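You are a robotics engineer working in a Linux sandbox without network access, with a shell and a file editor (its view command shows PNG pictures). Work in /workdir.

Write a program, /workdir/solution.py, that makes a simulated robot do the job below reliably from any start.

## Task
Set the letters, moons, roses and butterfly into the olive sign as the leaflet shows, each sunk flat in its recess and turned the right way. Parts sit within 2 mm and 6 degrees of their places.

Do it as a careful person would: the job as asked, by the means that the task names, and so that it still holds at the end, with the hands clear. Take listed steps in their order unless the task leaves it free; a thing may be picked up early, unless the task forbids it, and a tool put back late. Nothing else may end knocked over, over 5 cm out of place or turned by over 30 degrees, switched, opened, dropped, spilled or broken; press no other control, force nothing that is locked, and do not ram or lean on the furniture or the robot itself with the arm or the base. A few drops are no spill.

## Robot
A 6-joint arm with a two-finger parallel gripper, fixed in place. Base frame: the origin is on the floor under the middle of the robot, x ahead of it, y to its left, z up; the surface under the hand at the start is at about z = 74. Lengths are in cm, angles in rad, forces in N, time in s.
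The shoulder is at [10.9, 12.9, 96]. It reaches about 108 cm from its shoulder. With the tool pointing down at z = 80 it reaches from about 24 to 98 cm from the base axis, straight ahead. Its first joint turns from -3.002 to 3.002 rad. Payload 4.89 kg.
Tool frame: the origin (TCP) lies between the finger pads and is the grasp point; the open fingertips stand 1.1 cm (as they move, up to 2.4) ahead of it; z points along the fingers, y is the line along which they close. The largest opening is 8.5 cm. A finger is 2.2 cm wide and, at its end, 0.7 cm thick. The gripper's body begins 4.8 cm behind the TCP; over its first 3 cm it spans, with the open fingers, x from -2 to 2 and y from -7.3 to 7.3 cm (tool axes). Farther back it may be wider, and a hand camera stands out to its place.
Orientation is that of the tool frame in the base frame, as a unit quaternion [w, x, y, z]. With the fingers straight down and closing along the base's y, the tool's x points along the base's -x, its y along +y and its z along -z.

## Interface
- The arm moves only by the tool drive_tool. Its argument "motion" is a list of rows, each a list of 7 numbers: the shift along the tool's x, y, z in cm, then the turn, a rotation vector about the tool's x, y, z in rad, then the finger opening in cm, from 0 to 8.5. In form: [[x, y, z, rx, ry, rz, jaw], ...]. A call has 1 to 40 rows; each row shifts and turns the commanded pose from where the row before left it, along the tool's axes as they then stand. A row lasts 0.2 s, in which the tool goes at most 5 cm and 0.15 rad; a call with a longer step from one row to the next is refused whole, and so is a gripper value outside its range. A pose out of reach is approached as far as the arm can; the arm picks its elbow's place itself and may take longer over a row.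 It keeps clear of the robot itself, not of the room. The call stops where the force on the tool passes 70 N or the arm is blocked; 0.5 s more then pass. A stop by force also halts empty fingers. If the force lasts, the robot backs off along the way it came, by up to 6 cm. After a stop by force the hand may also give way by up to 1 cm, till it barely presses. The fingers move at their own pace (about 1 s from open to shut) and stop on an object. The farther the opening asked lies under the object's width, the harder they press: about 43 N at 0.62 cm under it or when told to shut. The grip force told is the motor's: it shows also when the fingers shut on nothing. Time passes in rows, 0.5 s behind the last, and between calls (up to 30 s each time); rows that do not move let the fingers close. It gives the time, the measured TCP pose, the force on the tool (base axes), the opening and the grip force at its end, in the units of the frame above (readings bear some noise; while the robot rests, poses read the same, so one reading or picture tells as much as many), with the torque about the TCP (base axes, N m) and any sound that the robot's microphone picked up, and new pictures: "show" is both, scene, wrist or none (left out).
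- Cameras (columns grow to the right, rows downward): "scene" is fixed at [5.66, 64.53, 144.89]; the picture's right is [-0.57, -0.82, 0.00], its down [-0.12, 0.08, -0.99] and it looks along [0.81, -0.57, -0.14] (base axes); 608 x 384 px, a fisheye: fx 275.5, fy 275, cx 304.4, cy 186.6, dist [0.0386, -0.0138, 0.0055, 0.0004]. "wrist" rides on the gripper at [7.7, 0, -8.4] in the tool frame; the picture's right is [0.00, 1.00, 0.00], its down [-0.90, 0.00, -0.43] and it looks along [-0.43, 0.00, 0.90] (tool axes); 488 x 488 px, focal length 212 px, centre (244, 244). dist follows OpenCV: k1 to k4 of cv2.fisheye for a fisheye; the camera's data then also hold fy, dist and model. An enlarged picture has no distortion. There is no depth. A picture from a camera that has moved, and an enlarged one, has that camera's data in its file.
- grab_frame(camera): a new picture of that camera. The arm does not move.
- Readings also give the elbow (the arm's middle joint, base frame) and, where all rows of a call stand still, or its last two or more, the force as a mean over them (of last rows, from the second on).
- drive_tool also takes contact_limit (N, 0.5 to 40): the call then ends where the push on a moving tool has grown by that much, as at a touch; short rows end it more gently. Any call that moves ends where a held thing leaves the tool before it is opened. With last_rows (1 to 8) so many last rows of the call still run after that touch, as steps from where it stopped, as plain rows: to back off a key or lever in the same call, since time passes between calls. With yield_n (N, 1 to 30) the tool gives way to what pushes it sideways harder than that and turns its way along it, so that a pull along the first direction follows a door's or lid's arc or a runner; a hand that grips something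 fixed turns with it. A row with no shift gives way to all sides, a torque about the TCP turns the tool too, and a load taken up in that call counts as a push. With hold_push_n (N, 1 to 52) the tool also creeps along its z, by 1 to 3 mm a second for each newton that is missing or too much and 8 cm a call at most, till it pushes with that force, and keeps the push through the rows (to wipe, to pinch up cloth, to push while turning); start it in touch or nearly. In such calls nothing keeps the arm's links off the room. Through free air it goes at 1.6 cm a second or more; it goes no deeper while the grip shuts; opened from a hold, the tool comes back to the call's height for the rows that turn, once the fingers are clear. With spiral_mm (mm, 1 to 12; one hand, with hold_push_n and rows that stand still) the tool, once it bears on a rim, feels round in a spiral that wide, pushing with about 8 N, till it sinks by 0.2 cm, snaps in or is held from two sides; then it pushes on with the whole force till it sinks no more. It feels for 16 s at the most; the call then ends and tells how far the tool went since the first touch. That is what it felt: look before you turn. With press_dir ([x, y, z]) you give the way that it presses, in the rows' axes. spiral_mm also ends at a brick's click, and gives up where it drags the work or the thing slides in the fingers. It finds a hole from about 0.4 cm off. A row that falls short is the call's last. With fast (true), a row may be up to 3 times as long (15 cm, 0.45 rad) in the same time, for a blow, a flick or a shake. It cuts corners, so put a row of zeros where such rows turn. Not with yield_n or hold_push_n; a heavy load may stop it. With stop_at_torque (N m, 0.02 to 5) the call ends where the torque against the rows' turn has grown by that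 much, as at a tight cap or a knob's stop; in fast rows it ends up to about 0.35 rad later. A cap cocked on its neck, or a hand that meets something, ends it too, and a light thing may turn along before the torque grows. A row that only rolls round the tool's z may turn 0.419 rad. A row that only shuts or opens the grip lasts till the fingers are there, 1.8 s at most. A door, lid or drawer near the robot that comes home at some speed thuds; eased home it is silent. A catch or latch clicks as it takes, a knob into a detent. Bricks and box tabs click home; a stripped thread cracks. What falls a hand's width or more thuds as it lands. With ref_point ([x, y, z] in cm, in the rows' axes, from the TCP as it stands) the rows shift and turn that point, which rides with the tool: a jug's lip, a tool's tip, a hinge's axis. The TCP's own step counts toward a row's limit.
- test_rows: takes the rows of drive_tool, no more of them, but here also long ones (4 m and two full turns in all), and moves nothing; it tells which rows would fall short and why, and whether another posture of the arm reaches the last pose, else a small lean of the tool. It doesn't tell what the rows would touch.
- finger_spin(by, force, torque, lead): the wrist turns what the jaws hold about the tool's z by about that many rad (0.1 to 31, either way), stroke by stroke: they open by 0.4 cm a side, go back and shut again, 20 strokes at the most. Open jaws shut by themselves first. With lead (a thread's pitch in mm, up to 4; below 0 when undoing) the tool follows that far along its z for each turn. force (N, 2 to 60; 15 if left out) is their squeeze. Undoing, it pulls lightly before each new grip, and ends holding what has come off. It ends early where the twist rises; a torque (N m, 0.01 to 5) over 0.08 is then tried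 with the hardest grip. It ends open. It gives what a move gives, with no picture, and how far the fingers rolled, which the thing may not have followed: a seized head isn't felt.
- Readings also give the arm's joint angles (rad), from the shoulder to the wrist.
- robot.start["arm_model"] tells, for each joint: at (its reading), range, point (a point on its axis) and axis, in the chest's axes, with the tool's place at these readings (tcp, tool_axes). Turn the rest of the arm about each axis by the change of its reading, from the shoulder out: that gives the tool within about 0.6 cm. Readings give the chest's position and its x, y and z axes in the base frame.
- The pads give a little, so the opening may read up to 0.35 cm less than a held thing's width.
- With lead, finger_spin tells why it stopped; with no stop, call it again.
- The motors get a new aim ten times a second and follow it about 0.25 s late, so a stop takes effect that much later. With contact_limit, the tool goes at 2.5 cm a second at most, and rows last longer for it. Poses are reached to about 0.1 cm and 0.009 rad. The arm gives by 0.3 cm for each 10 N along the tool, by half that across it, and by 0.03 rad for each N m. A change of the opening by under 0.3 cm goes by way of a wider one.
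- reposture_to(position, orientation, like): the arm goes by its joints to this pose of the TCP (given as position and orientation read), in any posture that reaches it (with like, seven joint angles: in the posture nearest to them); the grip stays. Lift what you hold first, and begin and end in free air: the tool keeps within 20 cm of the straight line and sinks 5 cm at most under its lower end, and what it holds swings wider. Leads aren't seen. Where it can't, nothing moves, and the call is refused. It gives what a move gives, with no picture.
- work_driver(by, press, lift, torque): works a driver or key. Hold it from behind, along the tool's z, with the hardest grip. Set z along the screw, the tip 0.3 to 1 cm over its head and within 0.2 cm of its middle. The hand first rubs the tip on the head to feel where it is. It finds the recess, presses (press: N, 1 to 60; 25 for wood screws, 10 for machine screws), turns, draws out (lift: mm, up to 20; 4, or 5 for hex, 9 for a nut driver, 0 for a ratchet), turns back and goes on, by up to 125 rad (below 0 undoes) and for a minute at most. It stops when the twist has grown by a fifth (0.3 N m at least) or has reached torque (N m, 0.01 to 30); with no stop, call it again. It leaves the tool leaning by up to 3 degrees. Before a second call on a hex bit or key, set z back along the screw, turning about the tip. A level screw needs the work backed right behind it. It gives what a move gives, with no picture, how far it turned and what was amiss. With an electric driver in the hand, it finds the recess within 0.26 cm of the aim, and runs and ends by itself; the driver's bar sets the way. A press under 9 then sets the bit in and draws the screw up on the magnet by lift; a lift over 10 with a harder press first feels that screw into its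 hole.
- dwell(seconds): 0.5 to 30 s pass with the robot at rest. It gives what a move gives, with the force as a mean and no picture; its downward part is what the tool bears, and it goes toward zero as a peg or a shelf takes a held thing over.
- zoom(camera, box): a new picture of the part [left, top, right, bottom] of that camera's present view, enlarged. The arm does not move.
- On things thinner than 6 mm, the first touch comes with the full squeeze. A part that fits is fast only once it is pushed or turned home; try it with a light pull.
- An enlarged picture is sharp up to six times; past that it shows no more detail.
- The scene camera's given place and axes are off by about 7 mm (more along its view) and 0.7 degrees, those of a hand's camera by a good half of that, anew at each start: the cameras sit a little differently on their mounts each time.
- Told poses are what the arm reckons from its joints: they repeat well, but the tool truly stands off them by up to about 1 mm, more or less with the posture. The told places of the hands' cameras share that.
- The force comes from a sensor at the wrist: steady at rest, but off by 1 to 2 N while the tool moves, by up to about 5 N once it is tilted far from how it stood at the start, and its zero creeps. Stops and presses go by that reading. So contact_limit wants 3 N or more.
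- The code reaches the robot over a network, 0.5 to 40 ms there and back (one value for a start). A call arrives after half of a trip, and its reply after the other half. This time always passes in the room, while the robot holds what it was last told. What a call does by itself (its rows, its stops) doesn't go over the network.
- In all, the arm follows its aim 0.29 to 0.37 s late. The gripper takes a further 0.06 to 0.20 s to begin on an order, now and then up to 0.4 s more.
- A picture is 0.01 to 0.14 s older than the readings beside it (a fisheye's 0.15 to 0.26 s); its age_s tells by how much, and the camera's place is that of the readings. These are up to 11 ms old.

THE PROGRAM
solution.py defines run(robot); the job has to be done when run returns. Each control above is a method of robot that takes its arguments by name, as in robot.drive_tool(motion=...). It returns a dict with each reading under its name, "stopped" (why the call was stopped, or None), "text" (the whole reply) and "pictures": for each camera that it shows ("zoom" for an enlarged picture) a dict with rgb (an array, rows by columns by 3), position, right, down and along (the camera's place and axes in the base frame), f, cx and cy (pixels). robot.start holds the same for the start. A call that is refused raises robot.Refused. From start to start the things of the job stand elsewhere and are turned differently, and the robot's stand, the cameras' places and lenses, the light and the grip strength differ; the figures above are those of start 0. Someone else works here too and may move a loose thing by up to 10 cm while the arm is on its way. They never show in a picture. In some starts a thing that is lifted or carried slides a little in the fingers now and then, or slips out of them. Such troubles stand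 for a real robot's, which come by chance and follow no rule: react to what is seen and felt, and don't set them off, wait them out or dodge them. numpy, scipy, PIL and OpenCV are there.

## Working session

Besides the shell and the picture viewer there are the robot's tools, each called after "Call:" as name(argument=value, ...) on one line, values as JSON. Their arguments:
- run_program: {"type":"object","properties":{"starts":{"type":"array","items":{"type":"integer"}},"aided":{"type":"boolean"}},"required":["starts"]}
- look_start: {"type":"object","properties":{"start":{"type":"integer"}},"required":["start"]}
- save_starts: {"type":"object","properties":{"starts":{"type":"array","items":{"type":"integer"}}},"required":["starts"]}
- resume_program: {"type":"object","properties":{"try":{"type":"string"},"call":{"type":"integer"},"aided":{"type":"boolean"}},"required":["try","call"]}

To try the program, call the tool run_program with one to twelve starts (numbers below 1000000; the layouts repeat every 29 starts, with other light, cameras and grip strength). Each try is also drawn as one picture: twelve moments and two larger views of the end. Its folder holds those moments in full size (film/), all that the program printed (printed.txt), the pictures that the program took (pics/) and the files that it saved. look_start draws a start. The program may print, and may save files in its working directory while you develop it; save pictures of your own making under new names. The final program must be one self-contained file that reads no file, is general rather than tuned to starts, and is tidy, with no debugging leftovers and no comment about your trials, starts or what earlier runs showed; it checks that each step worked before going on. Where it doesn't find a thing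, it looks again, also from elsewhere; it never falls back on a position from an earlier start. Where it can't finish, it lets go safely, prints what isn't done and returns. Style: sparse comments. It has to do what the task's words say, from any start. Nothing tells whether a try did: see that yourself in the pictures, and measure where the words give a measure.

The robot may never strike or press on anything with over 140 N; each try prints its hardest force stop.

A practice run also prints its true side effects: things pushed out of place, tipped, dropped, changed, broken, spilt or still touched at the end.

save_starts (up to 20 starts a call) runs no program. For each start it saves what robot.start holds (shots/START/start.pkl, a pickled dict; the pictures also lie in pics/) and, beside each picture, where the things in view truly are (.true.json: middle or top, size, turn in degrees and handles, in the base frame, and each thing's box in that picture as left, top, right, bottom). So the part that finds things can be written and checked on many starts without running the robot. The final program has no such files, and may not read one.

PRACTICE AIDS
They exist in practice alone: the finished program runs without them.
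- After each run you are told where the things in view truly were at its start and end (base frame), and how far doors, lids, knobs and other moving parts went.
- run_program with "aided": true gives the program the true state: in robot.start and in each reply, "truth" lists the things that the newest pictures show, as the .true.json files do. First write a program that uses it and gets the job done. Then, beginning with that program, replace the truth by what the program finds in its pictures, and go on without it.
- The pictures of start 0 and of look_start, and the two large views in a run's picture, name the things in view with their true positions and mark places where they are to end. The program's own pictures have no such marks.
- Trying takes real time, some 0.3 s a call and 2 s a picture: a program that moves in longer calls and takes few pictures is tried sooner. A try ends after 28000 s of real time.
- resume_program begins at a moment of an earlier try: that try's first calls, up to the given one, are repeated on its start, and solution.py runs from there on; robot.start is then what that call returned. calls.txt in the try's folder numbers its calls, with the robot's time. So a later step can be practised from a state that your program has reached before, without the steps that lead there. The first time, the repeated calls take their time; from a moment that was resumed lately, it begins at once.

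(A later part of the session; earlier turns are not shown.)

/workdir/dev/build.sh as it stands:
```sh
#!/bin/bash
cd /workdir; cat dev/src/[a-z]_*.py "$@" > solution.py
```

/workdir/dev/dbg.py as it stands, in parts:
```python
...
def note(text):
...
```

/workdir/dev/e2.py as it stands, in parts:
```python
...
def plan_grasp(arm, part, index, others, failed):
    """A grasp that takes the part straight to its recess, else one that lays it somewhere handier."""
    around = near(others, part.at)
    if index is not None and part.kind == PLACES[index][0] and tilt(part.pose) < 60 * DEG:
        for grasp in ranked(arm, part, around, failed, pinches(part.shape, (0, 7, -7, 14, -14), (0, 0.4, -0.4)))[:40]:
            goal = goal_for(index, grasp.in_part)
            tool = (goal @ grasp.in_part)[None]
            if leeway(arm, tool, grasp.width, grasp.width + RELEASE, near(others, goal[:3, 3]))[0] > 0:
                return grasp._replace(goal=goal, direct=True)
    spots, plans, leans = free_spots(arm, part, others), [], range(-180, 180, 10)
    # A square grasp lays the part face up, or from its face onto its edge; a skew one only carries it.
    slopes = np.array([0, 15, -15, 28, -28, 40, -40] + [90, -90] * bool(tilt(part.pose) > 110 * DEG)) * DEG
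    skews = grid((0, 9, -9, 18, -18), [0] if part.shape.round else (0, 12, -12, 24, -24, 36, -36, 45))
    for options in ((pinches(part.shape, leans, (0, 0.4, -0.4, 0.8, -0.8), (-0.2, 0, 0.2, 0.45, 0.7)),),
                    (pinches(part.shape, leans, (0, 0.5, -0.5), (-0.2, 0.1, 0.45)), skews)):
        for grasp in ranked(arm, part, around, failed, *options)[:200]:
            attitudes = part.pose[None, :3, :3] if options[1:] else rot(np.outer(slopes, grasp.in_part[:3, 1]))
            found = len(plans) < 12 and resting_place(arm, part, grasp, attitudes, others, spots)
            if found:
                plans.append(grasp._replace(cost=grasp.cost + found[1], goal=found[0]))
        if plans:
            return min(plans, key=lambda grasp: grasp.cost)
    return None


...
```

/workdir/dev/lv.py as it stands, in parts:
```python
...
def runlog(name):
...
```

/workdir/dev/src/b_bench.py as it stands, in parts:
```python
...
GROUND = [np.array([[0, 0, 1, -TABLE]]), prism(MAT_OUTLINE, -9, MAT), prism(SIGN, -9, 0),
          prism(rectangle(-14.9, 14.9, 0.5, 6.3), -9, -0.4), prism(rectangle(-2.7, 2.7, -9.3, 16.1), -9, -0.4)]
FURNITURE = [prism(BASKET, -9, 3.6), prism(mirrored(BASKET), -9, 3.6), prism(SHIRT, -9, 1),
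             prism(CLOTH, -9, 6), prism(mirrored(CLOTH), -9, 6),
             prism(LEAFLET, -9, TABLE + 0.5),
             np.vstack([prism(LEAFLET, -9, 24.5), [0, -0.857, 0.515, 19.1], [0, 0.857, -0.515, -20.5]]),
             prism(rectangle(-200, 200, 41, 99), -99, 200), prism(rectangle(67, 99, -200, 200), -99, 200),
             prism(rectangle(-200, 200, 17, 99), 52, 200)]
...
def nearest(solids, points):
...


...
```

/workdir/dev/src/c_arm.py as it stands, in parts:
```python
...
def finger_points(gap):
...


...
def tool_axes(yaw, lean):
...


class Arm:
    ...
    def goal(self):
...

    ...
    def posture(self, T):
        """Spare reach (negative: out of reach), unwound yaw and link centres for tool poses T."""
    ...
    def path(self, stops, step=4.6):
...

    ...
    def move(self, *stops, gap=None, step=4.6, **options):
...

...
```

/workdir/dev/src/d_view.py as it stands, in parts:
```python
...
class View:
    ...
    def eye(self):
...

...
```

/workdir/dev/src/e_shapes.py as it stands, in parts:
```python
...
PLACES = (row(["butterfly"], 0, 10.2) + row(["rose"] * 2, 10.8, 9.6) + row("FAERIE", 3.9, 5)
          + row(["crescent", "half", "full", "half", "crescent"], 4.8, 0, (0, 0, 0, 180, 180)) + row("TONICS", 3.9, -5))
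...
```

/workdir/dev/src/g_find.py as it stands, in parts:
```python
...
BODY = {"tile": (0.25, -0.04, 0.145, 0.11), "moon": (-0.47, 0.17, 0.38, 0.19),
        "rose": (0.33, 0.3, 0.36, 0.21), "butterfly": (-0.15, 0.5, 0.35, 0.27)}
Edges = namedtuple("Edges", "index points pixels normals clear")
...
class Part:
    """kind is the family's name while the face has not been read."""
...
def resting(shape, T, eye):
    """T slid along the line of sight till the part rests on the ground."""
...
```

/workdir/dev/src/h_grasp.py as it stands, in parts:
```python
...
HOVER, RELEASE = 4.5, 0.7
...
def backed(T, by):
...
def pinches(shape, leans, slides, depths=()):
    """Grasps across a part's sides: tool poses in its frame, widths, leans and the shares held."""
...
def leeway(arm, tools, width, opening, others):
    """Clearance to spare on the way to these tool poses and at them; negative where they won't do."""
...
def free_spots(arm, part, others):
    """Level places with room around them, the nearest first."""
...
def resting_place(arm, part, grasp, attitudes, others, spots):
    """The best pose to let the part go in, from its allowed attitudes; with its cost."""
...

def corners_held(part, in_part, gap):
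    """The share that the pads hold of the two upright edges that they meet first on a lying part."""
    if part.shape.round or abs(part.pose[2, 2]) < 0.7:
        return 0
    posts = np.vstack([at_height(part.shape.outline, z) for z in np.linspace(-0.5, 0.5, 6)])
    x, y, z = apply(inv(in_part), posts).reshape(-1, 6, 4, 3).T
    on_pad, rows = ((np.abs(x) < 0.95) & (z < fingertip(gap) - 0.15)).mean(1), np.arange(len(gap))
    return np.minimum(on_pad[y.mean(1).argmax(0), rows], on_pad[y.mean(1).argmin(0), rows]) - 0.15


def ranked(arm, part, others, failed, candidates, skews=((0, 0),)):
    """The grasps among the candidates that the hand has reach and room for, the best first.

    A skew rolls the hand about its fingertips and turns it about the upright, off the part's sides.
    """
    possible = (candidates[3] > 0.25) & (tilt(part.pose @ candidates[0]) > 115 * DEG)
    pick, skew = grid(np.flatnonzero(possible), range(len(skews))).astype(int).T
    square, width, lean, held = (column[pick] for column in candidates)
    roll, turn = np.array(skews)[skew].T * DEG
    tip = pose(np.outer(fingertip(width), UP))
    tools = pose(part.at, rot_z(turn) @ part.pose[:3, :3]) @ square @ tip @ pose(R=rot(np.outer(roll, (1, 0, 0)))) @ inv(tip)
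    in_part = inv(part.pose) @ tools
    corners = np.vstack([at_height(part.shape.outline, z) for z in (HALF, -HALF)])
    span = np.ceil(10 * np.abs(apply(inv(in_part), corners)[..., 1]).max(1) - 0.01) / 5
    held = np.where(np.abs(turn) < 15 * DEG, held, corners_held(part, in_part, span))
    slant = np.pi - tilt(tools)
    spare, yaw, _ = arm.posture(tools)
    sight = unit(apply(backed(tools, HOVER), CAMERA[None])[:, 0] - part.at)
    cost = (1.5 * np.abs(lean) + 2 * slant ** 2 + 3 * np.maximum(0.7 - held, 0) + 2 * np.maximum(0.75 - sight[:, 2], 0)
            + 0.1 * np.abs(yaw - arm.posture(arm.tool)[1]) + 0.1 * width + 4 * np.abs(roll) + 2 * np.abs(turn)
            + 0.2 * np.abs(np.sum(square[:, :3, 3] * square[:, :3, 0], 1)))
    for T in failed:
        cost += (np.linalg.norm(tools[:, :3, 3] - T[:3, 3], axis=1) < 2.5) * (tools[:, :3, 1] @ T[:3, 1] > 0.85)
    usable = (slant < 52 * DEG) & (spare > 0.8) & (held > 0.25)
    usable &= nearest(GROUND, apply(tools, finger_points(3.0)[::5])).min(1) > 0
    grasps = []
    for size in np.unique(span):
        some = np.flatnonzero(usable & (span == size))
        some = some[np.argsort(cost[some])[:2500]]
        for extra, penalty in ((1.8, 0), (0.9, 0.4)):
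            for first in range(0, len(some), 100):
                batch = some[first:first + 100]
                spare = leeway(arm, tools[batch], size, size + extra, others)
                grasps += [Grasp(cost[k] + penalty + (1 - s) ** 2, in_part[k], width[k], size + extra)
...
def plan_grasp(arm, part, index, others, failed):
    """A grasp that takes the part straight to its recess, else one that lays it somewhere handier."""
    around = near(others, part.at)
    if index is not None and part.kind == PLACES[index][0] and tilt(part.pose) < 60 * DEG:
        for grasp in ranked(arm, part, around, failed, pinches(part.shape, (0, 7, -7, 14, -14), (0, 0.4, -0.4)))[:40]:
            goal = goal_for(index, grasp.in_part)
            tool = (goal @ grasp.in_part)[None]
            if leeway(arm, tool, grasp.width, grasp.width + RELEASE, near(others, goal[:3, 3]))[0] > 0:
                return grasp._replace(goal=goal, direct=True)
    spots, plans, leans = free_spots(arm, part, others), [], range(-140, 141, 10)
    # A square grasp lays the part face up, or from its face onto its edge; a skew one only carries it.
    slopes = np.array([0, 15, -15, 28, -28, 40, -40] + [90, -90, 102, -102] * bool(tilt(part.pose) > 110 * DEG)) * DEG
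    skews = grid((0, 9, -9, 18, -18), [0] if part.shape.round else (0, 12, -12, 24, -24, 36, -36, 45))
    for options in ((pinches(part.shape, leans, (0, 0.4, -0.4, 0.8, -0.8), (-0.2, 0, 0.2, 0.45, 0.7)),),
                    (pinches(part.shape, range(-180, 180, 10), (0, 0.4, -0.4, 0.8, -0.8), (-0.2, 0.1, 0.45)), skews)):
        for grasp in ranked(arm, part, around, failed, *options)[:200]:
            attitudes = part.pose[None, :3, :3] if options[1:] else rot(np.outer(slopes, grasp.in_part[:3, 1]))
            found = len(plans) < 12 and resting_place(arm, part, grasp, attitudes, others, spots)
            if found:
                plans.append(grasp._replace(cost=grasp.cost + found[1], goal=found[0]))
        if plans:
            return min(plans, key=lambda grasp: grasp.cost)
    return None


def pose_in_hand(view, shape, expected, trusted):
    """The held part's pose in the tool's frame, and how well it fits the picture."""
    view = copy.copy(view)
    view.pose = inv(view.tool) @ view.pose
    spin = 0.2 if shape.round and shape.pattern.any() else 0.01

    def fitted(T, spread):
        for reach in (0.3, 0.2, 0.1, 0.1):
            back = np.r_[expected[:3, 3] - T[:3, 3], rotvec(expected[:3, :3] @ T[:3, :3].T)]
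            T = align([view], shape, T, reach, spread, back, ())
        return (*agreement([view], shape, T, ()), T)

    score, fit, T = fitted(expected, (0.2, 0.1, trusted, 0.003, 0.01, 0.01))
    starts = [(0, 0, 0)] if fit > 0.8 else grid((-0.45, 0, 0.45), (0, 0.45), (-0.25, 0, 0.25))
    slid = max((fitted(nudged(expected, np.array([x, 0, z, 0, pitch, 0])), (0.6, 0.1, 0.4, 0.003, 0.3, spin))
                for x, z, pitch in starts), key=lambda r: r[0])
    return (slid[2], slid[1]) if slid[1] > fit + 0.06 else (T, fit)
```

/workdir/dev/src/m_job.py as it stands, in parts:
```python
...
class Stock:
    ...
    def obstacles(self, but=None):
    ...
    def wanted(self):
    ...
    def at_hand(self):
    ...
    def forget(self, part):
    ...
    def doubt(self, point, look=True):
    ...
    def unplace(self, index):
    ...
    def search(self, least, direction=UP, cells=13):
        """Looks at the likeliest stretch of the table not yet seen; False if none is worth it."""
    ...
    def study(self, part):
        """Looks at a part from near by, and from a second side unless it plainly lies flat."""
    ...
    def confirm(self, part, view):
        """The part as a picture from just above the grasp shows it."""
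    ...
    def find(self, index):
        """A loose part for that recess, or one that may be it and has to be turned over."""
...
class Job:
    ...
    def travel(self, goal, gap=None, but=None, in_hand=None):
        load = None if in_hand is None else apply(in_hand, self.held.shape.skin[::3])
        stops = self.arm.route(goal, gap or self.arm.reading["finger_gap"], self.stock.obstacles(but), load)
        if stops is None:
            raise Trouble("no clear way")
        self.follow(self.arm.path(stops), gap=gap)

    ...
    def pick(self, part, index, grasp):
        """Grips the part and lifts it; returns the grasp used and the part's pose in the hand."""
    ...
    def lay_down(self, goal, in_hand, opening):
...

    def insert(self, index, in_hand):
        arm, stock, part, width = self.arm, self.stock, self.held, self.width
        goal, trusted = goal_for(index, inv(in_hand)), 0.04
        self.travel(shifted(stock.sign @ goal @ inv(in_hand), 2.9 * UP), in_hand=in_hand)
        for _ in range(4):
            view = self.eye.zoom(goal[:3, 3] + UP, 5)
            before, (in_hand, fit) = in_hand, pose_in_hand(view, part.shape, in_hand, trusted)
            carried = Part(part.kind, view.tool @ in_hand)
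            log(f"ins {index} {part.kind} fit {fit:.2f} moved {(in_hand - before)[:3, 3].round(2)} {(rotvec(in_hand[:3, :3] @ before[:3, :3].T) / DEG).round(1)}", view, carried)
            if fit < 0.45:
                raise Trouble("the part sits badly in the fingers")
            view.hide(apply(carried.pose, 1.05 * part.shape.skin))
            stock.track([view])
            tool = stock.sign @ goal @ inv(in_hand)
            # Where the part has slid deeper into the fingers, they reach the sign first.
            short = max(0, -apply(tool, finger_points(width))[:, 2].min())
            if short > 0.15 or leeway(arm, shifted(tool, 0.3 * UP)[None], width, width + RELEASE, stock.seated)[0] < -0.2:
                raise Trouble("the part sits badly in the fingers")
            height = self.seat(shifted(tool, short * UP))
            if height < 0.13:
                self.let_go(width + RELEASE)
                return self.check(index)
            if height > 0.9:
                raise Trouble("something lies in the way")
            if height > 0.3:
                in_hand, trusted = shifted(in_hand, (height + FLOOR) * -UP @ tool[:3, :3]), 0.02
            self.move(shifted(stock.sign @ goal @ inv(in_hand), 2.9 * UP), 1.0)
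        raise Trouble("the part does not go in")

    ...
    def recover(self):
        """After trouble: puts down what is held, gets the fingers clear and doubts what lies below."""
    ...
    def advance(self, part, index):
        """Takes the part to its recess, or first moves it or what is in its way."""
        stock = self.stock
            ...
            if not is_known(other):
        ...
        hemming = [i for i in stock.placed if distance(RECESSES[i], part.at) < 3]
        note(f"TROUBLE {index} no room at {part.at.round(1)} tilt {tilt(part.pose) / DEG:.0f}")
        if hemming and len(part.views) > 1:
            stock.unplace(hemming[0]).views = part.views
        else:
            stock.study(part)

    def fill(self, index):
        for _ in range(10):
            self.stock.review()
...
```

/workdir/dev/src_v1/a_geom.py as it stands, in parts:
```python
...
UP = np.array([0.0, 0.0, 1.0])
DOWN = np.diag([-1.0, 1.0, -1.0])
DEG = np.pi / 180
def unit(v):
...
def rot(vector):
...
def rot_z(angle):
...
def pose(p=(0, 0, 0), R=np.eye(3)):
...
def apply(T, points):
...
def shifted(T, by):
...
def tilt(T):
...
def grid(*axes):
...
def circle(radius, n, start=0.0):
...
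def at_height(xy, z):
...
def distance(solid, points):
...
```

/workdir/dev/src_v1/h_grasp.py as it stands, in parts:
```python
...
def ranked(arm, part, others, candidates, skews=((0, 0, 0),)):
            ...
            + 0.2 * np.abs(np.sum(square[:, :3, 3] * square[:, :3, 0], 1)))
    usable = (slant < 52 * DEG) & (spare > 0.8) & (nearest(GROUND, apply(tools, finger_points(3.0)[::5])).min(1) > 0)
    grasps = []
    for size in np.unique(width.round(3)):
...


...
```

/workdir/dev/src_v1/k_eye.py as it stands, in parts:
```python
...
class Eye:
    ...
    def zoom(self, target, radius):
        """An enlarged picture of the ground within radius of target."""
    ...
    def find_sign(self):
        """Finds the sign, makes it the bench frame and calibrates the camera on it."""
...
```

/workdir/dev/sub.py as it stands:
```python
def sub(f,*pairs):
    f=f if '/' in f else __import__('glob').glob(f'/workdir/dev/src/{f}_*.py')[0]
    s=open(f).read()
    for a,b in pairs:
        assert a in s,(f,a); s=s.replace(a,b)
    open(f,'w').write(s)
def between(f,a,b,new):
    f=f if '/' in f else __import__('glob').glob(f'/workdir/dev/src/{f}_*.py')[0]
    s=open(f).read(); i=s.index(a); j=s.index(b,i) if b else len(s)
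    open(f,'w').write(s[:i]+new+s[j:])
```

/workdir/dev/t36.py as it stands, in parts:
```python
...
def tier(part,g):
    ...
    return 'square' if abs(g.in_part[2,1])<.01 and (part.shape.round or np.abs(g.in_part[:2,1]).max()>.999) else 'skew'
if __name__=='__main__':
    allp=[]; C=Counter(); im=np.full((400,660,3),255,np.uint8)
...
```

View /workdir/dev/m1.png

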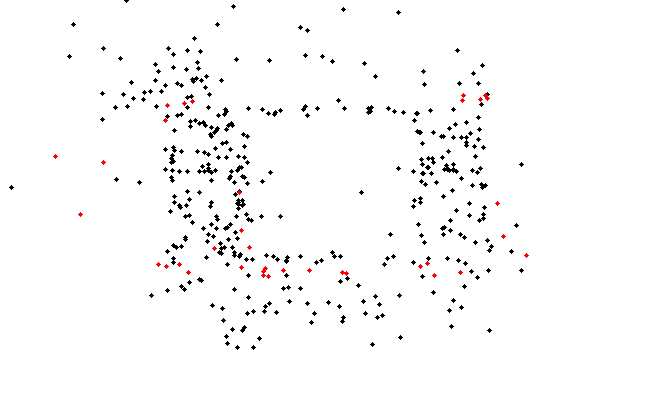

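```bash
cd /workdir/dev; cp src/h_grasp.py h_grasp_corners.bak; python - <<'E'
import sys; sys.path.insert(0,'/workdir/dev')
from sub import *
between('h',"def corners_held(","def ranked(","")
sub('h',("    held = np.where(np.abs(turn) < 15 * DEG, held, corners_held(part, in_part, span))\n",""),
(" & (held > 0.25)\n    usable &= nearest(GROUND, apply(tools, finger_points(3.0)[::5])).min(1) > 0\n"," & (nearest(GROUND, apply(tools, finger_points(3.0)[::5])).min(1) > 0)\n"),
("(0, 12, -12, 24, -24, 36, -36, 45))","(0, 9, -9, 18, -18))"),
("(0, 0.4, -0.4, 0.8, -0.8), (-0.2, 0.1, 0.45)), skews)","(0, 0.5, -0.5), (-0.2, 0.1, 0.45)), skews)"),
("def pose_in_hand(",'''def plan_drag(arm, part, others):
    """A pose with the shut fingertips on the part's top, and a way along which to draw it into the open."""
    skin = apply(part.pose, part.shape.skin)
    top = skin[skin[:, 2] > skin[:, 2].max() - 0.6].mean(0)
    walls = [s[:-2] for s in GROUND[1:] if -s[-2, 3] > skin[:, 2].min() + 0.3] + FURNITURE + others
    ways = at_height(circle(4, 16), 0)
    room = nearest(walls, part.at + ways * np.array([0, 0.5, 1])[:, None, None])
    gain = np.minimum(room[2], 9) + 0.5 * np.minimum(arm.posture(pose(top + ways, DOWN))[0], 8)
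    gain[room[1:].min(0) < np.minimum(room[0] - 0.1, 2.1)] = -np.inf
    yaw, toward, lean = grid(range(0, 360, 30), range(0, 360, 30), (0, 12, 24, 36)).T * DEG
    R = tool_axes(yaw, lean[:, None] * np.c_[np.cos(toward), np.sin(toward), 0 * toward])
    tips = finger_points(0) @ R.swapaxes(1, 2)
    low = tips[..., 2:] < tips[..., 2:].min(1, keepdims=True) + 0.15
    tools = pose(top - np.sum(tips * low, 1) / low.sum(1), R)
    for k in np.argsort(-gain)[:np.isfinite(gain).sum()]:
        spare = np.minimum(*(leeway(arm, T, 0, 0, others) for T in (tools, shifted(tools, ways[k]))))
        if spare.max() > 0:
            return tools[np.argmax(np.where(spare > 0, spare - lean, -9))], ways[k]
    return None


def pose_in_hand('''))
sub('m',("    def insert(self",'''    def drag(self, part, tool, way):
        self.travel(backed(tool, HOVER), 0.01, part)
        self.stock.confirm(part, self.eye.zoom(part.at, 4.5))
        self.move(shifted(tool, 0.8 * UP), 0.5, rest=0, contact_limit=4)
        touched = self.move(shifted(tool, -0.5 * UP), 0.15, rest=0, contact_limit=4)
        note(f"drag {part.kind} {part.at.round(1)} way {way.round(1)} lean {180 - tilt(tool) / DEG:.0f} touched {bool(touched)} at {(self.arm.tool - tool)[:3, 3].round(2)} F {self.arm.reading['force']}")
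        if touched:
            self.move(shifted(self.arm.goal, -0.15 * UP), 0.2, rest=0)
            self.move(shifted(self.arm.goal, way), 0.4)
            note(f"  F {self.arm.reading['force']}")
        self.move(backed(self.arm.goal, HOVER), 1.5, rest=0)

    def insert(self'''),
("""        if hemming and len(part.views) > 1:
            stock.unplace(hemming[0]).views = part.views
        else:
            stock.study(part)
""","""        if hemming and len(part.views) > 1:
            stock.unplace(hemming[0]).views = part.views
        elif not hemming and (plan := plan_drag(self.arm, part, stock.obstacles(part))):
            self.drag(part, *plan)
        else:
            stock.study(part)
"""))
between('m',"    def drag(self","    def insert(self",'''    def drag(self, part, tool, way):
        arm, stock = self.arm, self.stock
        self.travel(backed(tool, HOVER), 0, part)
        stock.forget(part)
        self.move(shifted(tool, 0.8 * UP), 0.5, rest=0, contact_limit=4)
        if self.move(shifted(tool, -0.5 * UP), 0.15, rest=0, contact_limit=4):
            note(f"drag {part.kind} {part.at.round(1)} way {way.round(1)} lean {180 - tilt(tool) / DEG:.0f} at {(self.arm.tool - tool)[:3, 3].round(2)} F {self.arm.reading['force']}")
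            self.move(shifted(arm.goal, -0.15 * UP), 0.2, rest=0)
            self.move(shifted(arm.goal, way), 0.4)
            note(f"  F {self.arm.reading['force']}")
        self.move(backed(arm.goal, HOVER), 1.5, rest=0)
        stock.doubt(part.at + way / 2)

''')
sub('m',("gap or self.arm.reading[\"finger_gap\"]","self.arm.reading[\"finger_gap\"] if gap is None else gap"),
("""        note(f"TROUBLE {index} no room""","""        note(f"{index} no room"""))
E
cat > e6.py <<'E'

_plan = plan_grasp
def plan_grasp(arm, part, index, others, failed):
    g = _plan(arm, part, index, others, failed)
    return None if g and not g.direct and part.at[1] > 22 and tilt(part.pose) < .1 else g
def _run(self):
    stock = self.stock
    self.eye.find_sign()
    while stock.wanted() - stock.at_hand() and stock.search(12):
        pass
    for p in [p for p in stock.loose if p.kind != p.family and p.at[1] > 22]:
        index = next(i for i, (k, _) in enumerate(PLACES) if k == p.kind and i not in stock.placed)
        if plan_grasp(self.arm, p, index, stock.obstacles(p), []) is None:
            stock.loose = [q for q in stock.loose if q is p or q.kind != p.kind]
            self.fill(index)
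    # turning over: set a tile and a moon on edge, then face down
    for index in (6, 11):
        part = stock.find(index)
        if tilt(part.pose) > .1: continue
        for turn in range(2):
            others = stock.obstacles(part); spots = free_spots(self.arm, part, others); plans = []
            for g in ranked(self.arm, part, others, [], pinches(part.shape, (range(-50, 51, 10), range(-140, 141, 10))[turn], (0, .4, -.4, .8, -.8), (-.2, 0, .2, .45)))[:1500]:
                if len(plans) > 3 or tilt(g.in_part) > (150, 60)[turn] * DEG: continue
                f = resting_place(self.arm, part, g, rot(np.outer(np.array(((80, -80), (165, -165, 150, -150))[turn]) * DEG, g.in_part[:3, 1])), others, spots)
                if f: plans.append(g._replace(goal=f[0]))
            if not plans: note('TROUBLE no spoil plan'); break
            try:
                g, h = self.pick(part, None, plans[0]); self.lay_down(g.goal, h, g.opening)
            except Trouble as e:
                note(f'TROUBLE spoil {e}'); self.recover(); break
            part = min(stock.loose, key=lambda p: np.linalg.norm(p.at - g.goal[:3, 3]))
        stock.unseen[:] = 0
        stock.loose = [p for p in stock.loose if p.kind != p.family or p.views]
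        self.fill(index)
Job.run = _run
E
./build.sh dev/dbg.py dev/e6.py
```

```text
(no output)
```

Call:
run_program(starts=[0,13,17,23], aided=true)

```text
start 0: the program ran to its end; ended at 526 s after 212 calls; force stops 0; side effects: none; picture: runs/015_start0/film.png
truly, at the start (base frame, cm): letter f tile middle [50.1, -13.6, 74.6], turned -13.0 degrees; letter a tile middle [78.0, -17.5, 75.7], turned 108.0 degrees; letter e tile middle [62.9, 40.8, 75.7], turned 176.0 degrees; letter r tile middle [51.0, 41.3, 74.6], turned 82.0 degrees; letter i tile middle [78.1, 30.3, 75.7], turned -58.0 degrees; letter e tile middle [67.3, -3.7, 75.7], turned -161.0 degrees; letter t tile middle [66.8, -20.3, 75.3], turned -179.0 degrees; letter o tile middle [80.0, -11.5, 75.7], turned -31.0 degrees; letter n tile middle [99.8, 40.4, 74.6], turned -60.0 degrees; letter i tile middle [86.0, 37.5, 75.7], turned 16.0 degrees; letter c tile middle [91.3, 48.2, 74.6], turned -3.0 degrees; letter s tile middle [56.9, 35.4, 75.7], turned 87.0 degrees; crescent moon middle [73.7, 37.6, 75.7], turned -94.0 degrees; half moon middle [53.4, 22.6, 75.2], turned 146.0 degrees; full moon middle [71.7, -13.1, 75.7], turned 157.0 degrees; half moon middle [68.5, 32.2, 75.7], turned 123.0 degrees
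truly, at the end (base frame, cm): letter f tile middle [50.1, -13.6, 74.6], turned -13.0 degrees; letter a tile middle [78.0, -17.5, 75.7], turned 108.0 degrees; letter e tile middle [62.9, 40.8, 75.7], turned 176.0 degrees; letter r tile middle [72.8, 11.6, 76.7], turned -90.0 degrees; letter i tile middle [78.1, 30.3, 75.7], turned -58.0 degrees; letter e tile middle [67.3, -3.7, 75.7], turned -161.0 degrees; letter o tile middle [80.0, -11.5, 75.7], turned -31.0 degrees; letter n tile middle [91.2, 39.9, 74.6], turned -60.0 degrees; letter i tile middle [46.6, 31.5, 74.6], turned 29.0 degrees; letter c tile middle [62.8, 7.7, 76.7], turned -90.0 degrees; letter s tile middle [56.9, 35.4, 75.7], turned 87.0 degrees; crescent moon middle [73.7, 37.6, 75.7], turned -94.0 degrees; half moon middle [53.4, 22.6, 75.2], turned 146.0 degrees; full moon middle [67.7, 13.6, 76.7], turned 162.0 degrees; half moon middle [68.5, 32.2, 75.7], turned 123.0 degrees; crescent moon middle [48.1, -0.2, 74.6], turned -44.0 degrees
[435s v35] TROUBLE no spoil plan
[473s v38] TROUBLE 6 R: the part slipped out (stopped in row 22: the held thing left the tool; the commanded pose is)
[507s v44] TROUBLE no spoil plan
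sim 526s real 525s cpu 30s views 47

start 13: the program ran to its end; ended at 613 s after 284 calls; force stops 0; side effects: none; picture: runs/015_start13/film.png
truly, at the start (base frame, cm): letter f tile middle [54.1, 33.4, 75.7], turned 78.0 degrees; letter a tile middle [27.5, 34.8, 74.6], turned -163.0 degrees; letter e tile middle [33.9, 70.8, 75.7], turned -159.0 degrees; letter r tile middle [20.1, 73.8, 75.7], turned 119.0 degrees; letter i tile middle [33.6, 92.4, 74.6], turned 161.0 degrees; letter e tile middle [55.2, 40.7, 75.7], turned 100.0 degrees; letter t tile middle [65.3, 52.5, 75.7], turned 176.0 degrees; letter o tile middle [60.2, 45.3, 75.7], turned 102.0 degrees; letter n tile middle [11.3, 47.1, 74.6], turned -168.0 degrees; letter i tile middle [25.2, 48.8, 74.6], turned 137.0 degrees; letter c tile middle [42.2, 90.5, 74.6], turned -89.0 degrees; letter s tile middle [23.1, 80.9, 75.7], turned 152.0 degrees; crescent moon middle [26.0, 77.4, 75.7], turned 47.0 degrees; half moon middle [19.9, 54.1, 74.6], turned -33.0 degrees; full moon middle [63.1, 41.1, 75.7], turned -38.0 degrees; half moon middle [24.6, 63.8, 75.7], turned -135.0 degrees
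truly, at the end (base frame, cm): letter f tile middle [54.1, 33.4, 75.7], turned 78.0 degrees; letter e tile middle [33.9, 70.8, 75.7], turned -159.0 degrees; letter r tile middle [46.7, 55.9, 76.7], turned -45.0 degrees; letter i tile middle [33.6, 92.4, 74.6], turned 161.0 degrees; letter e tile middle [55.2, 40.7, 75.7], turned 100.0 degrees; letter t tile middle [65.3, 52.5, 75.7], turned 176.0 degrees; letter o tile middle [60.2, 45.3, 75.7], turned 102.0 degrees; letter n tile middle [11.3, 47.1, 74.6], turned -168.0 degrees; letter i tile middle [25.2, 48.8, 74.6], turned 137.0 degrees; letter c tile middle [49.3, 95.4, 74.6], turned -90.0 degrees; letter s tile middle [23.1, 80.9, 75.7], turned 152.0 degrees; crescent moon middle [26.0, 77.4, 75.7], turned 47.0 degrees; half moon middle [19.9, 54.1, 74.6], turned -33.0 degrees; full moon middle [41.8, 53.7, 76.7], turned 57.0 degrees; half moon middle [24.6, 63.8, 75.7], turned -135.0 degrees; crescent moon middle [38.4, 39.2, 75.7], turned 61.0 degrees
[550s v124] TROUBLE no spoil plan
[584s v127] TROUBLE no spoil plan
sim 613s real 615s cpu 67s views 130

start 17: the program ran to its end; ended at 300 s after 123 calls; force stops 0; side effects: none; picture: runs/015_start17/film.png
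truly, at the start (base frame, cm): letter f tile middle [61.0, 21.8, 75.7], turned -166.0 degrees; letter a tile middle [48.8, 10.3, 74.6], turned 88.0 degrees; letter e tile middle [45.5, 89.4, 74.6], turned 55.0 degrees; letter r tile middle [39.0, 77.4, 75.7], turned 43.0 degrees; letter i tile middle [25.0, 71.2, 75.7], turned -19.0 degrees; letter e tile middle [77.7, 46.6, 75.2], turned 127.0 degrees; letter t tile middle [63.4, 41.9, 75.7], turned 106.0 degrees; letter o tile middle [57.2, 38.1, 75.7], turned 62.0 degrees; letter n tile middle [43.1, 84.8, 74.6], turned 26.0 degrees; letter i tile middle [33.7, 67.2, 75.7], turned 132.0 degrees; letter c tile middle [28.2, 42.9, 74.6], turned 81.0 degrees; letter s tile middle [24.5, 64.5, 75.7], turned -99.0 degrees; crescent moon middle [35.1, 73.1, 75.7], turned -111.0 degrees; half moon middle [25.4, 53.8, 75.7], turned 180.0 degrees; full moon middle [66.7, 37.5, 75.7], turned -38.0 degrees; half moon middle [30.6, 60.0, 75.7], turned -123.0 degrees
truly, at the end (base frame, cm): letter f tile middle [61.0, 21.9, 75.7], turned -166.0 degrees; letter e tile middle [47.5, 55.3, 76.7], turned -45.0 degrees; letter r tile middle [50.3, 52.6, 76.7], turned -45.0 degrees; letter i tile middle [25.0, 71.2, 75.7], turned -19.0 degrees; letter e tile middle [77.7, 46.6, 75.2], turned 126.0 degrees; letter t tile middle [63.4, 41.9, 75.7], turned 106.0 degrees; letter o tile middle [57.2, 38.1, 75.7], turned 62.0 degrees; letter n tile middle [40.5, 48.3, 76.7], turned -45.0 degrees; letter i tile middle [33.7, 67.2, 75.7], turned 132.0 degrees; letter c tile middle [28.2, 42.9, 74.6], turned 81.0 degrees; letter s tile middle [24.5, 64.5, 75.7], turned -99.0 degrees; crescent moon middle [35.1, 73.1, 75.7], turned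 -111.0 degrees; half moon middle [25.4, 53.8, 75.7], turned 180.0 degrees; full moon middle [45.4, 50.4, 76.7], turned 56.0 degrees; half moon middle [30.6, 60.0, 75.7], turned -123.0 degrees; crescent moon middle [30.8, 25.5, 74.6], turned 153.0 degrees
[246s v25] TROUBLE no spoil plan
[278s v28] TROUBLE no spoil plan
sim 300s real 325s cpu 19s views 31

start 23: the program ran to its end; ended at 197 s after 88 calls; force stops 0; side effects: none; picture: runs/015_start23/film.png
truly, at the start (base frame, cm): letter f tile middle [94.9, -36.4, 74.6], turned -177.0 degrees; letter a tile middle [60.4, -19.5, 75.7], turned 134.0 degrees; letter e tile middle [84.3, 17.0, 75.7], turned -148.0 degrees; letter r tile middle [65.9, 18.5, 75.7], turned -29.0 degrees; letter i tile middle [101.5, 21.8, 74.6], turned 122.0 degrees; letter e tile middle [90.0, -14.4, 75.7], turned 93.0 degrees; letter t tile middle [84.2, -34.0, 75.7], turned -23.0 degrees; letter o tile middle [55.3, -8.8, 74.6], turned -62.0 degrees; letter n tile middle [66.1, 13.7, 75.7], turned -82.0 degrees; letter i tile middle [90.1, 36.2, 74.6], turned -98.0 degrees; letter c tile middle [90.3, -1.9, 75.7], turned -163.0 degrees; letter s tile middle [77.4, 23.4, 75.7], turned 117.0 degrees; crescent moon middle [78.7, 17.6, 75.7], turned -94.0 degrees; half moon middle [60.6, 6.0, 75.7], turned -121.0 degrees; full moon middle [79.1, -27.4, 75.7], turned 55.0 degrees; half moon middle [76.3, 10.7, 75.7], turned 0.0 degrees
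truly, at the end (base frame, cm): letter f tile middle [94.9, -36.4, 74.6], turned -177.0 degrees; letter a tile middle [60.4, -19.5, 75.7], turned 134.0 degrees; letter e tile middle [84.3, 17.0, 75.7], turned -148.0 degrees; letter r tile middle [77.6, -8.4, 76.7], turned -90.0 degrees; letter i tile middle [77.6, -12.3, 76.7], turned 90.0 degrees; letter e tile middle [90.0, -14.4, 75.7], turned 93.0 degrees; letter t tile middle [84.2, -34.0, 75.7], turned -23.0 degrees; letter o tile middle [55.3, -8.8, 74.6], turned -62.0 degrees; letter n tile middle [66.1, 13.7, 75.7], turned -82.0 degrees; letter i tile middle [90.1, 36.2, 74.6], turned -98.0 degrees; letter c tile middle [90.3, -1.9, 75.7], turned -163.0 degrees; letter s tile middle [77.4, 23.4, 75.7], turned 117.0 degrees; crescent moon middle [78.7, 17.6, 75.7], turned -94.0 degrees; half moon middle [60.6, 6.0, 75.7], turned -121.0 degrees; full moon middle [72.6, -6.5, 76.7], turned 139.0 degrees; half moon middle [76.3, 10.7, 75.7], turned 0.0 degrees
[147s v20] TROUBLE no spoil plan
[176s v23] TROUBLE no spoil plan
sim 197s real 223s cpu 16s views 26
```

```bash
cd /workdir; for d in runs/015*; do echo $d; grep -v "ins \|  sign\|-> none" $d/notes.txt | sed 's/ v[0-9]*\]/]/; s/  */ /g' | cut -c1-110 | head -34; done
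```

```text
runs/015_start0
[63s] 16 no room at [-26.9 32.2 -1.9] tilt 0
[85s] 16 no room at [-26.8 32. -1.9] tilt 0
[112s] 16 no room at [-26.8 31.9 -1.9] tilt 0
[129s] drag N [-26.8 31.9 -1.9] way [-0. -4. 0.] lean 36 at [ 0.02 0.04 -0.17] F [0.3, -1.0, 0.4]
[133s] F [1.3, -0.8, 3.6]
[144s] 16 no room at [-26.7 27.8 -1.8] tilt 0
[160s] drag N [-26.7 27.8 -1.8] way [-0. -4. 0.] lean 24 at [ 0.06 -0.04 -0.16] F [0.0, -0.7, 0.9]
[164s] F [1.0, -0.8, 2.5]
[181s] study I [-24. 18.3 -0.7] -> I [-24. 18.32 -0.73] tilt 0 fit 0.93 n 2
[185s] pick None I at [-24. 18.3 -0.7] tilt 0 yaw -73.8 direct False lean 0
[202s] study I [-18. -21. -1.8] -> I [-18.06 -21.09 -1.84] tilt 0 fit 0.97 n 1
[202s] 16 no room at [-26.7 23.8 -1.8] tilt 0
[211s] drag N [-26.7 23.8 -1.8] way [ 2.8 -2.8 0. ] lean 12 at [ 0.05 -0.11 -0. ] F [0.4, 0.4, 0.6]
[215s] F [0.9, 0.9, 2.8]
[222s] 16 no room at [-23.8 21. -1.8] tilt 0
[235s] drag N [-23.8 21. -1.8] way [-2.8 2.8 0. ] lean 12 at [ 0.15 0.03 -0. ] F [0.0, 0.5, 1.0]
[239s] F [-1.1, -0.8, 4.4]
[246s] 16 no room at [-26.4 23.6 -1.9] tilt 0
[259s] drag N [-26.4 23.6 -1.9] way [0. 4. 0.] lean 24 at [ 0.08 -0. -0.15] F [0.0, -0.3, 0.6]
[263s] F [-1.4, -0.4, 2.8]
[273s] 16 no room at [-26.5 27.5 -1.9] tilt 0
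[286s] drag N [-26.5 27.5 -1.9] way [-0. -4. 0.] lean 24 at [ 0.02 -0.01 -0.13] F [0.3, 0.0, 0.6]
[290s] F [1.0, -0.3, 3.1]
[300s] 18 no room at [-34.6 23.6 -1.8] tilt 0
[314s] drag C [-34.6 23.6 -1.8] way [-3.7 -1.5 0. ] lean 24 at [ 0.11 -0.05 -0.15] F [0.3, -0.3, 1.0]
[318s] F [0.6, -1.7, 3.6]
[328s] 18 no room at [-38.4 22. -1.9] tilt 0
[341s] drag C [-38.4 22. -1.9] way [-3.7 -1.5 0. ] lean 24 at [ 0.09 0.02 -0.04] F [0.5, 0.9, 0.7]
[345s] F [0.8, -0.7, 3.3]
[356s] pick 18 C at [-42. 20.5 -1.8] tilt 0 yaw 87.3 direct False lean 30
[375s] study C [-27. -27. -1.5] -> C [-26.95 -27.12 -1.84] tilt 0 fit 0.92 n 1
[376s] pick 18 C at [-26.9 -27.1 -1.8] tilt 0 yaw 89.9 direct True lean 0
[405s] chk 18 C C fit 0.85 off [-0.02 0.04 0. ] tilt 0.0 turn -0.2 n 1 gain 0.00
[412s] pick None R at [-27.9 -16.7 -1.9] tilt 0 yaw 172.2 direct False lean 40
runs/015_start13
[63s] 18 no room at [-25.7 26.2 -1.9] tilt 0
[81s] 18 no room at [-24.1 34.6 -1.9] tilt 0
[96s] 18 no room at [-24.1 34.5 -1.9] tilt 0
[235s] 18 no room at [-24.1 34.5 -1.9] tilt 0
[290s] 18 no room at [-24.1 34.6 -1.9] tilt 0
[302s] 18 no room at [-24.1 34.5 -1.8] tilt 0
[365s] 18 no room at [-24.1 34.6 -1.8] tilt 0
[373s] 18 no room at [-24.1 34.6 -1.9] tilt 0
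[494s] 18 no room at [-24.1 34.6 -1.9] tilt 0
[550s] 18 no room at [-24.1 34.5 -1.8] tilt 0
[550s] TROUBLE no spoil plan
[556s] pick 6 R at [-29.4 -1.3 -0.7] tilt 0 yaw 163.7 direct True lean 0
[584s] chk 6 R R fit 0.89 off [-0.05 -0.04 0. ] tilt 0.0 turn 0.1 n 1 gain 0.00
[584s] TROUBLE no spoil plan
[587s] pick 11 full at [24.1 6. -0.8] tilt 0 yaw -3.9 direct True lean 0
[613s] chk 11 full full fit 0.82 off [ 0.01 -0.07 -0. ] tilt 0.0 turn -0.8 n 1 gain 0.00
runs/015_start17
[58s] 5 no room at [-27.6 27.6 -1.9] tilt 0
[72s] drag E [-27.6 27.6 -1.9] way [-4. 0. 0.] lean 24 at [ 0.13 0.08 -0.11] F [-0.9, -0.2, 1.1]
[76s] F [-0.1, -1.2, 3.3]
[86s] 5 no room at [-31.5 27.5 -1.9] tilt 0
[100s] drag E [-31.5 27.5 -1.9] way [-4. 0. 0.] lean 36 at [-0.01 0.11 -0.17] F [-1.2, -0.4, 1.5]
[104s] F [-0.5, -1.4, 3.5]
[114s] 5 no room at [-35.4 27.4 -1.9] tilt 0
[128s] drag E [-35.4 27.4 -1.9] way [-4. 0. 0.] lean 36 at [ 0. 0.04 -0.09] F [-0.6, 0.3, 1.5]
[132s] F [0.5, -1.2, 3.6]
[138s] 5 no room at [-39.5 27.3 -1.8] tilt 0
[147s] drag E [-39.5 27.3 -1.8] way [-2.8 -2.8 0. ] lean 36 at [-0.06 -0.07 -0.11] F [-0.7, 0.2, 1.4]
[151s] F [0.6, -0.2, 3.3]
[157s] 5 no room at [-42.2 24.3 -1.9] tilt 0
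[166s] drag E [-42.2 24.3 -1.9] way [-0. -4. 0.] lean 36 at [ 0.07 0.02 -0.11] F [0.1, 0.1, 1.9]
[171s] F [1.0, 0.4, 3.0]
[183s] pick 5 E at [-42.1 20.2 -1.9] tilt 0 yaw 100.1 direct True lean 14
[212s] chk 5 E E fit 0.89 off [-0.02 -0.04 0. ] tilt 0.0 turn 0.4 n 1 gain 0.00
[219s] pick 16 N at [-26. 22.6 -1.8] tilt 0 yaw 70.8 direct True lean 7
[246s] chk 16 N N fit 0.92 off [0.01 0.04 0. ] tilt 0.0 turn 0.1 n 1 gain 0.00
[246s] TROUBLE no spoil plan
[249s] pick 6 R at [-23.6 14.5 -0.7] tilt 0 yaw 88.3 direct True lean 0
[278s] chk 6 R R fit 0.91 off [-0.04 0. 0. ] tilt 0.0 turn 0.1 n 1 gain 0.00
[278s] TROUBLE no spoil plan
[280s] pick 11 full at [24.1 6. -0.8] tilt 0 yaw 175.5 direct True lean 0
[300s] chk 11 full full fit 0.85 off [ 0.01 0. -0. ] tilt 0.0 turn -3.0 n 1 gain 0.00
runs/015_start23
[89s] 7 no room at [-28.3 28.8 -1.9] tilt 0
[102s] drag I [-28.3 28.8 -1.9] way [-3.7 -1.5 0. ] lean 24 at [ 0.08 0.03 -0.12] F [0.6, -0.4, -0.1]
[106s] F [1.5, -0.8, 2.5]
[114s] pick 7 I at [-31.9 27.2 -1.9] tilt 0 yaw 31.9 direct True lean 14
[143s] chk 7 I T fit 0.92 off [-0.03 -0.01 0. ] tilt 0.0 turn -0.3 n 1 gain 0.00
[147s] study I [5.7 5.1 0.3] -> I [5.71 5.13 0.26] tilt 0 fit 0.90 n 2
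[147s] TROUBLE no spoil plan
[150s] pick 6 R at [-25. -6.8 -0.7] tilt 0 yaw 60.9 direct True lean 0
[176s] chk 6 R R fit 0.87 off [-0.01 -0.03 -0. ] tilt 0.0 turn 0.1 n 1 gain 0.00
[176s] TROUBLE no spoil plan
[179s] pick 11 full at [20.9 6.4 -0.8] tilt 0 yaw -83.5 direct True lean 0
[197s] chk 11 full full fit 0.84 off [ 0.03 -0. -0. ] tilt 0.0 turn -11.3 n 1 gain 0.00
```

```bash
cd /workdir/dev; ./build.sh; cat > t37.py <<'E'
from t36 import *
def load(name):
    L=runlog(name); r=R(); r.start=L['start']; arm=Arm(r); arm.bench=L['bench']; return arm
if __name__=='__main__':
    arm=load('015_start13'); print(arm.base)
    p=Part('C',pose((-24.1,34.6,-1.85),rot_z(-45*DEG)))
    skin=apply(p.pose,p.shape.skin); top=p.at+.65*UP
    yaw, toward, lean = grid(range(0, 360, 15), range(0, 360, 15), (24,30,36,42,48,54,60)).T * DEG
    Rr = tool_axes(yaw, lean[:, None] * np.c_[np.cos(toward), np.sin(toward), 0 * toward])
    tips = finger_points(0) @ Rr.swapaxes(1, 2); low = tips[..., 2:] < tips[..., 2:].min(1, keepdims=True) + 0.15
    tools = pose(top - np.sum(tips * low, 1) / low.sum(1), Rr); sp=leeway(arm,tools,0,0,[])
    print((sp>0).sum(),[(round(yaw[k]/DEG),round(toward[k]/DEG),round(lean[k]/DEG),round(sp[k],1)) for k in np.argsort(-sp+.1*lean)[:8]])
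    rng=np.random.default_rng(0)
    for kind in ('R','full','butterfly','rose'):
      for at in ((-12,-21),(24,5),(-28,25)):
        p=Part(kind,pose((*at,0),rot_z(rng.uniform(0,7))@DOWN)); out=f'{kind} {at}:'
        for _ in range(4):
            p=Part(kind,resting(p.shape,p.pose,p.at+99*UP)); g=plan_grasp(arm,p,next(i for i,(k,_) in enumerate(PLACES) if k==kind),[],[])
            if g is None: out+=' NONE'; break
            out+=f' [{tier(p,g)} slant {180-tilt(p.pose@g.in_part)/DEG:.0f}->{180-tilt(g.goal@g.in_part)/DEG:.0f} tilt {tilt(g.goal)/DEG:.0f}]'
            if g.direct: break
            t=tilt(g.goal)/DEG; want=(0 if t<60 else 90 if t<120 else 180); z=g.goal[:3,2]; ax=unit(np.cross(UP,z))
            p=Part(kind,pose(g.goal[:3,3],rot(ax*(want-t)*DEG)@g.goal[:3,:3]))
        print(out)
E
python t37.py
```

```text
[ 12.71847545 -63.2840816   19.54824799]
0 [(0, 345, 54, np.float64(-0.3)), (15, 345, 54, np.float64(-0.5)), (0, 345, 48, np.float64(-0.6)), (345, 345, 54, np.float64(-0.6)), (30, 345, 54, np.float64(-0.7)), (15, 345, 48, np.float64(-0.7)), (345, 345, 48, np.float64(-0.9)), (45, 345, 54, np.float64(-0.9))]
R (-12, -21): [square slant 50->40 tilt 90] [square slant 40->22 tilt 28] [direct slant 0->0 tilt 0]
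R (24, 5): [square slant 50->40 tilt 90] [square slant 30->32 tilt 28] [direct slant 0->0 tilt 0]
R (-28, 25): [square slant 40->50 tilt 90] [square slant 30->32 tilt 28] [direct slant 0->0 tilt 0]
full (-12, -21): [square slant 50->28 tilt 102] [square slant 40->22 tilt 28] [direct slant 0->0 tilt 0]
full (24, 5): [square slant 40->38 tilt 102] [square slant 40->22 tilt 28] [direct slant 0->0 tilt 0]
full (-28, 25): [square slant 50->28 tilt 102] [square slant 20->30 tilt 40] [direct slant 0->0 tilt 0]
butterfly (-12, -21): [square slant 50->40 tilt 90] [square slant 30->32 tilt 28] [direct slant 0->0 tilt 0]
butterfly (24, 5): [square slant 50->40 tilt 90] [square slant 30->32 tilt 28] [direct slant 0->0 tilt 0]
butterfly (-28, 25): [skew slant 22->22 tilt 180] [square slant 40->50 tilt 90] [square slant 20->30 tilt 40] [direct slant 0->0 tilt 0]
rose (-12, -21): [square slant 50->28 tilt 102] [square slant 40->10 tilt 40] [direct slant 0->0 tilt 0]
rose (24, 5): [square slant 50->28 tilt 102] [square slant 40->10 tilt 40] [direct slant 0->0 tilt 0]
rose (-28, 25): [square slant 50->28 tilt 102] [square slant 30->20 tilt 40] [direct slant 0->0 tilt 0]
```

```bash
cd /workdir/dev; python - <<'E'
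import sys; sys.path.insert(0,'/workdir/dev')
from sub import *
between('h',"def plan_drag(","def pose_in_hand(",'''def plan_drag(arm, part, others):
    """A pose with the shut fingertips on the part's top, and a way along which to draw it into the open."""
    skin = apply(part.pose, part.shape.skin)
    top = skin[skin[:, 2] > skin[:, 2].max() - 0.6]
    spots = top.mean(0) + 0.55 * np.vstack([0 * UP, top[::len(top) // 6] - top.mean(0)])
    yaw, toward, lean, spot = grid(range(0, 360, 30), range(0, 360, 20), (0, 15, 30, 42, 54), range(len(spots))).T
    R = tool_axes(yaw * DEG, rot_z(toward * DEG)[:, 0] * lean[:, None] * DEG)
    tips = finger_points(0) @ R.swapaxes(1, 2)
    low = tips[..., 2:] < tips[..., 2:].min(1, keepdims=True) + 0.15
    tools = pose(spots[spot.astype(int)] - np.sum(tips * low, 1) / low.sum(1), R)
    spare = leeway(arm, tools, 0, 0, others)
    tools = tools[[k for k in np.argsort(lean * DEG + 0.5 * (spot > 0) - spare) if spare[k] > 0][:200]]

    walls = [s[:-2] for s in GROUND[1:] if -s[-2, 3] > skin[:, 2].min() + 0.3] + FURNITURE + others
    ways = at_height(np.vstack([circle(4, 16), circle(7, 16)]), 0)
    room = nearest(walls, part.at + ways * np.linspace(0, 1, 5)[:, None, None])
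    gain = np.minimum(room[-1], 9) + 0.5 * np.minimum(arm.posture(pose(part.at + ways + 3 * UP, DOWN))[0], 8)
    plans = []
    for k in np.argsort(-gain):
        if len(tools) and room[1:, k].min() > min(room[0, k] - 0.1, 2.1) and len(plans) < 12:
            good = np.min([leeway(arm, shifted(tools, share * ways[k]), 0, 0, others) for share in (0.3, 0.6, 1)], 0) > 0
            if good.any():
                plans.append((tools[good.argmax()], ways[k]))
                if plan_grasp(arm, Part(part.kind, shifted(part.pose, ways[k])), None, others, []):
                    return plans[-1]
    return plans[0] if plans else None


''')
sub('m',("stock.doubt(part.at + way / 2)","stock.doubt(part.at + 0.7 * way)"))
E
./build.sh; cat > t38.py <<'E'
from t37 import *
rng=np.random.default_rng(0)
for name in ('015_start13','015_start0'):
    arm=load(name); C=Counter(); out=''
    pts=[(-24.1,34.6),(-26.8,32.2)]+[rng.uniform((-45,-36),(45,38)) for _ in range(400)]
    n=0
    for at in pts:
        at=np.array([*at,-1.]); 
        if nearest(FURNITURE,at-1.3*UP)<2 or nearest(FURNITURE,at-1.3*UP)>7 and arm.posture(pose(at+3*UP,DOWN))[0]>5: continue
        p=Part('C',pose(at,rot_z(rng.uniform(0,7)))); p=Part('C',resting(p.shape,p.pose,p.at+99*UP)); t0=time.time()
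        if distance(GROUND[1][:-2],p.at)<2 and p.at[2]<-1: continue
        g=plan_grasp(arm,p,18,[],[]); r=tier(p,g)
        if g is None:
            d=plan_drag(arm,p,[]); r='drag' if d else 'NONE'
            out+=f' {at[:2].round()}:{d[1][:2].round() if d else "NONE"}'+(f'({time.time()-t0:.0f}s)' if time.time()-t0>4 else '')
        C[r]+=1
    print(name,C,out.replace('.',''))
E
python t38.py
```

```text
015_start13 Counter({'direct': 47, 'skew': 9, 'square': 9, 'drag': 6, 'NONE': 3})  [-24  35]:NONE [-27  34]:[-3 -6] [-44  28]:[-0 -7] [-32  36]:[-0 -7] [-29  35]:[-3 -6] [-34  33]:[ 3 -6] [-27  33]:[-3 -6] [-29  36]:NONE [-42  37]:NONE
015_start0 Counter({'direct': 66, 'square': 12, 'skew': 11, 'drag': 6, 'NONE': 6})  [-24  35]:[-5 -5] [-26  36]:[-3 -6] [-41  37]:NONE [-26  33]:[-5 -5] [-36  38]:NONE [-23  36]:NONE [-42  37]:NONE [-28  36]:[-3 -6] [-27  36]:[-3 -6] [36 12]:NONE [-38  36]:NONE [-26  32]:[-5 -5]
```

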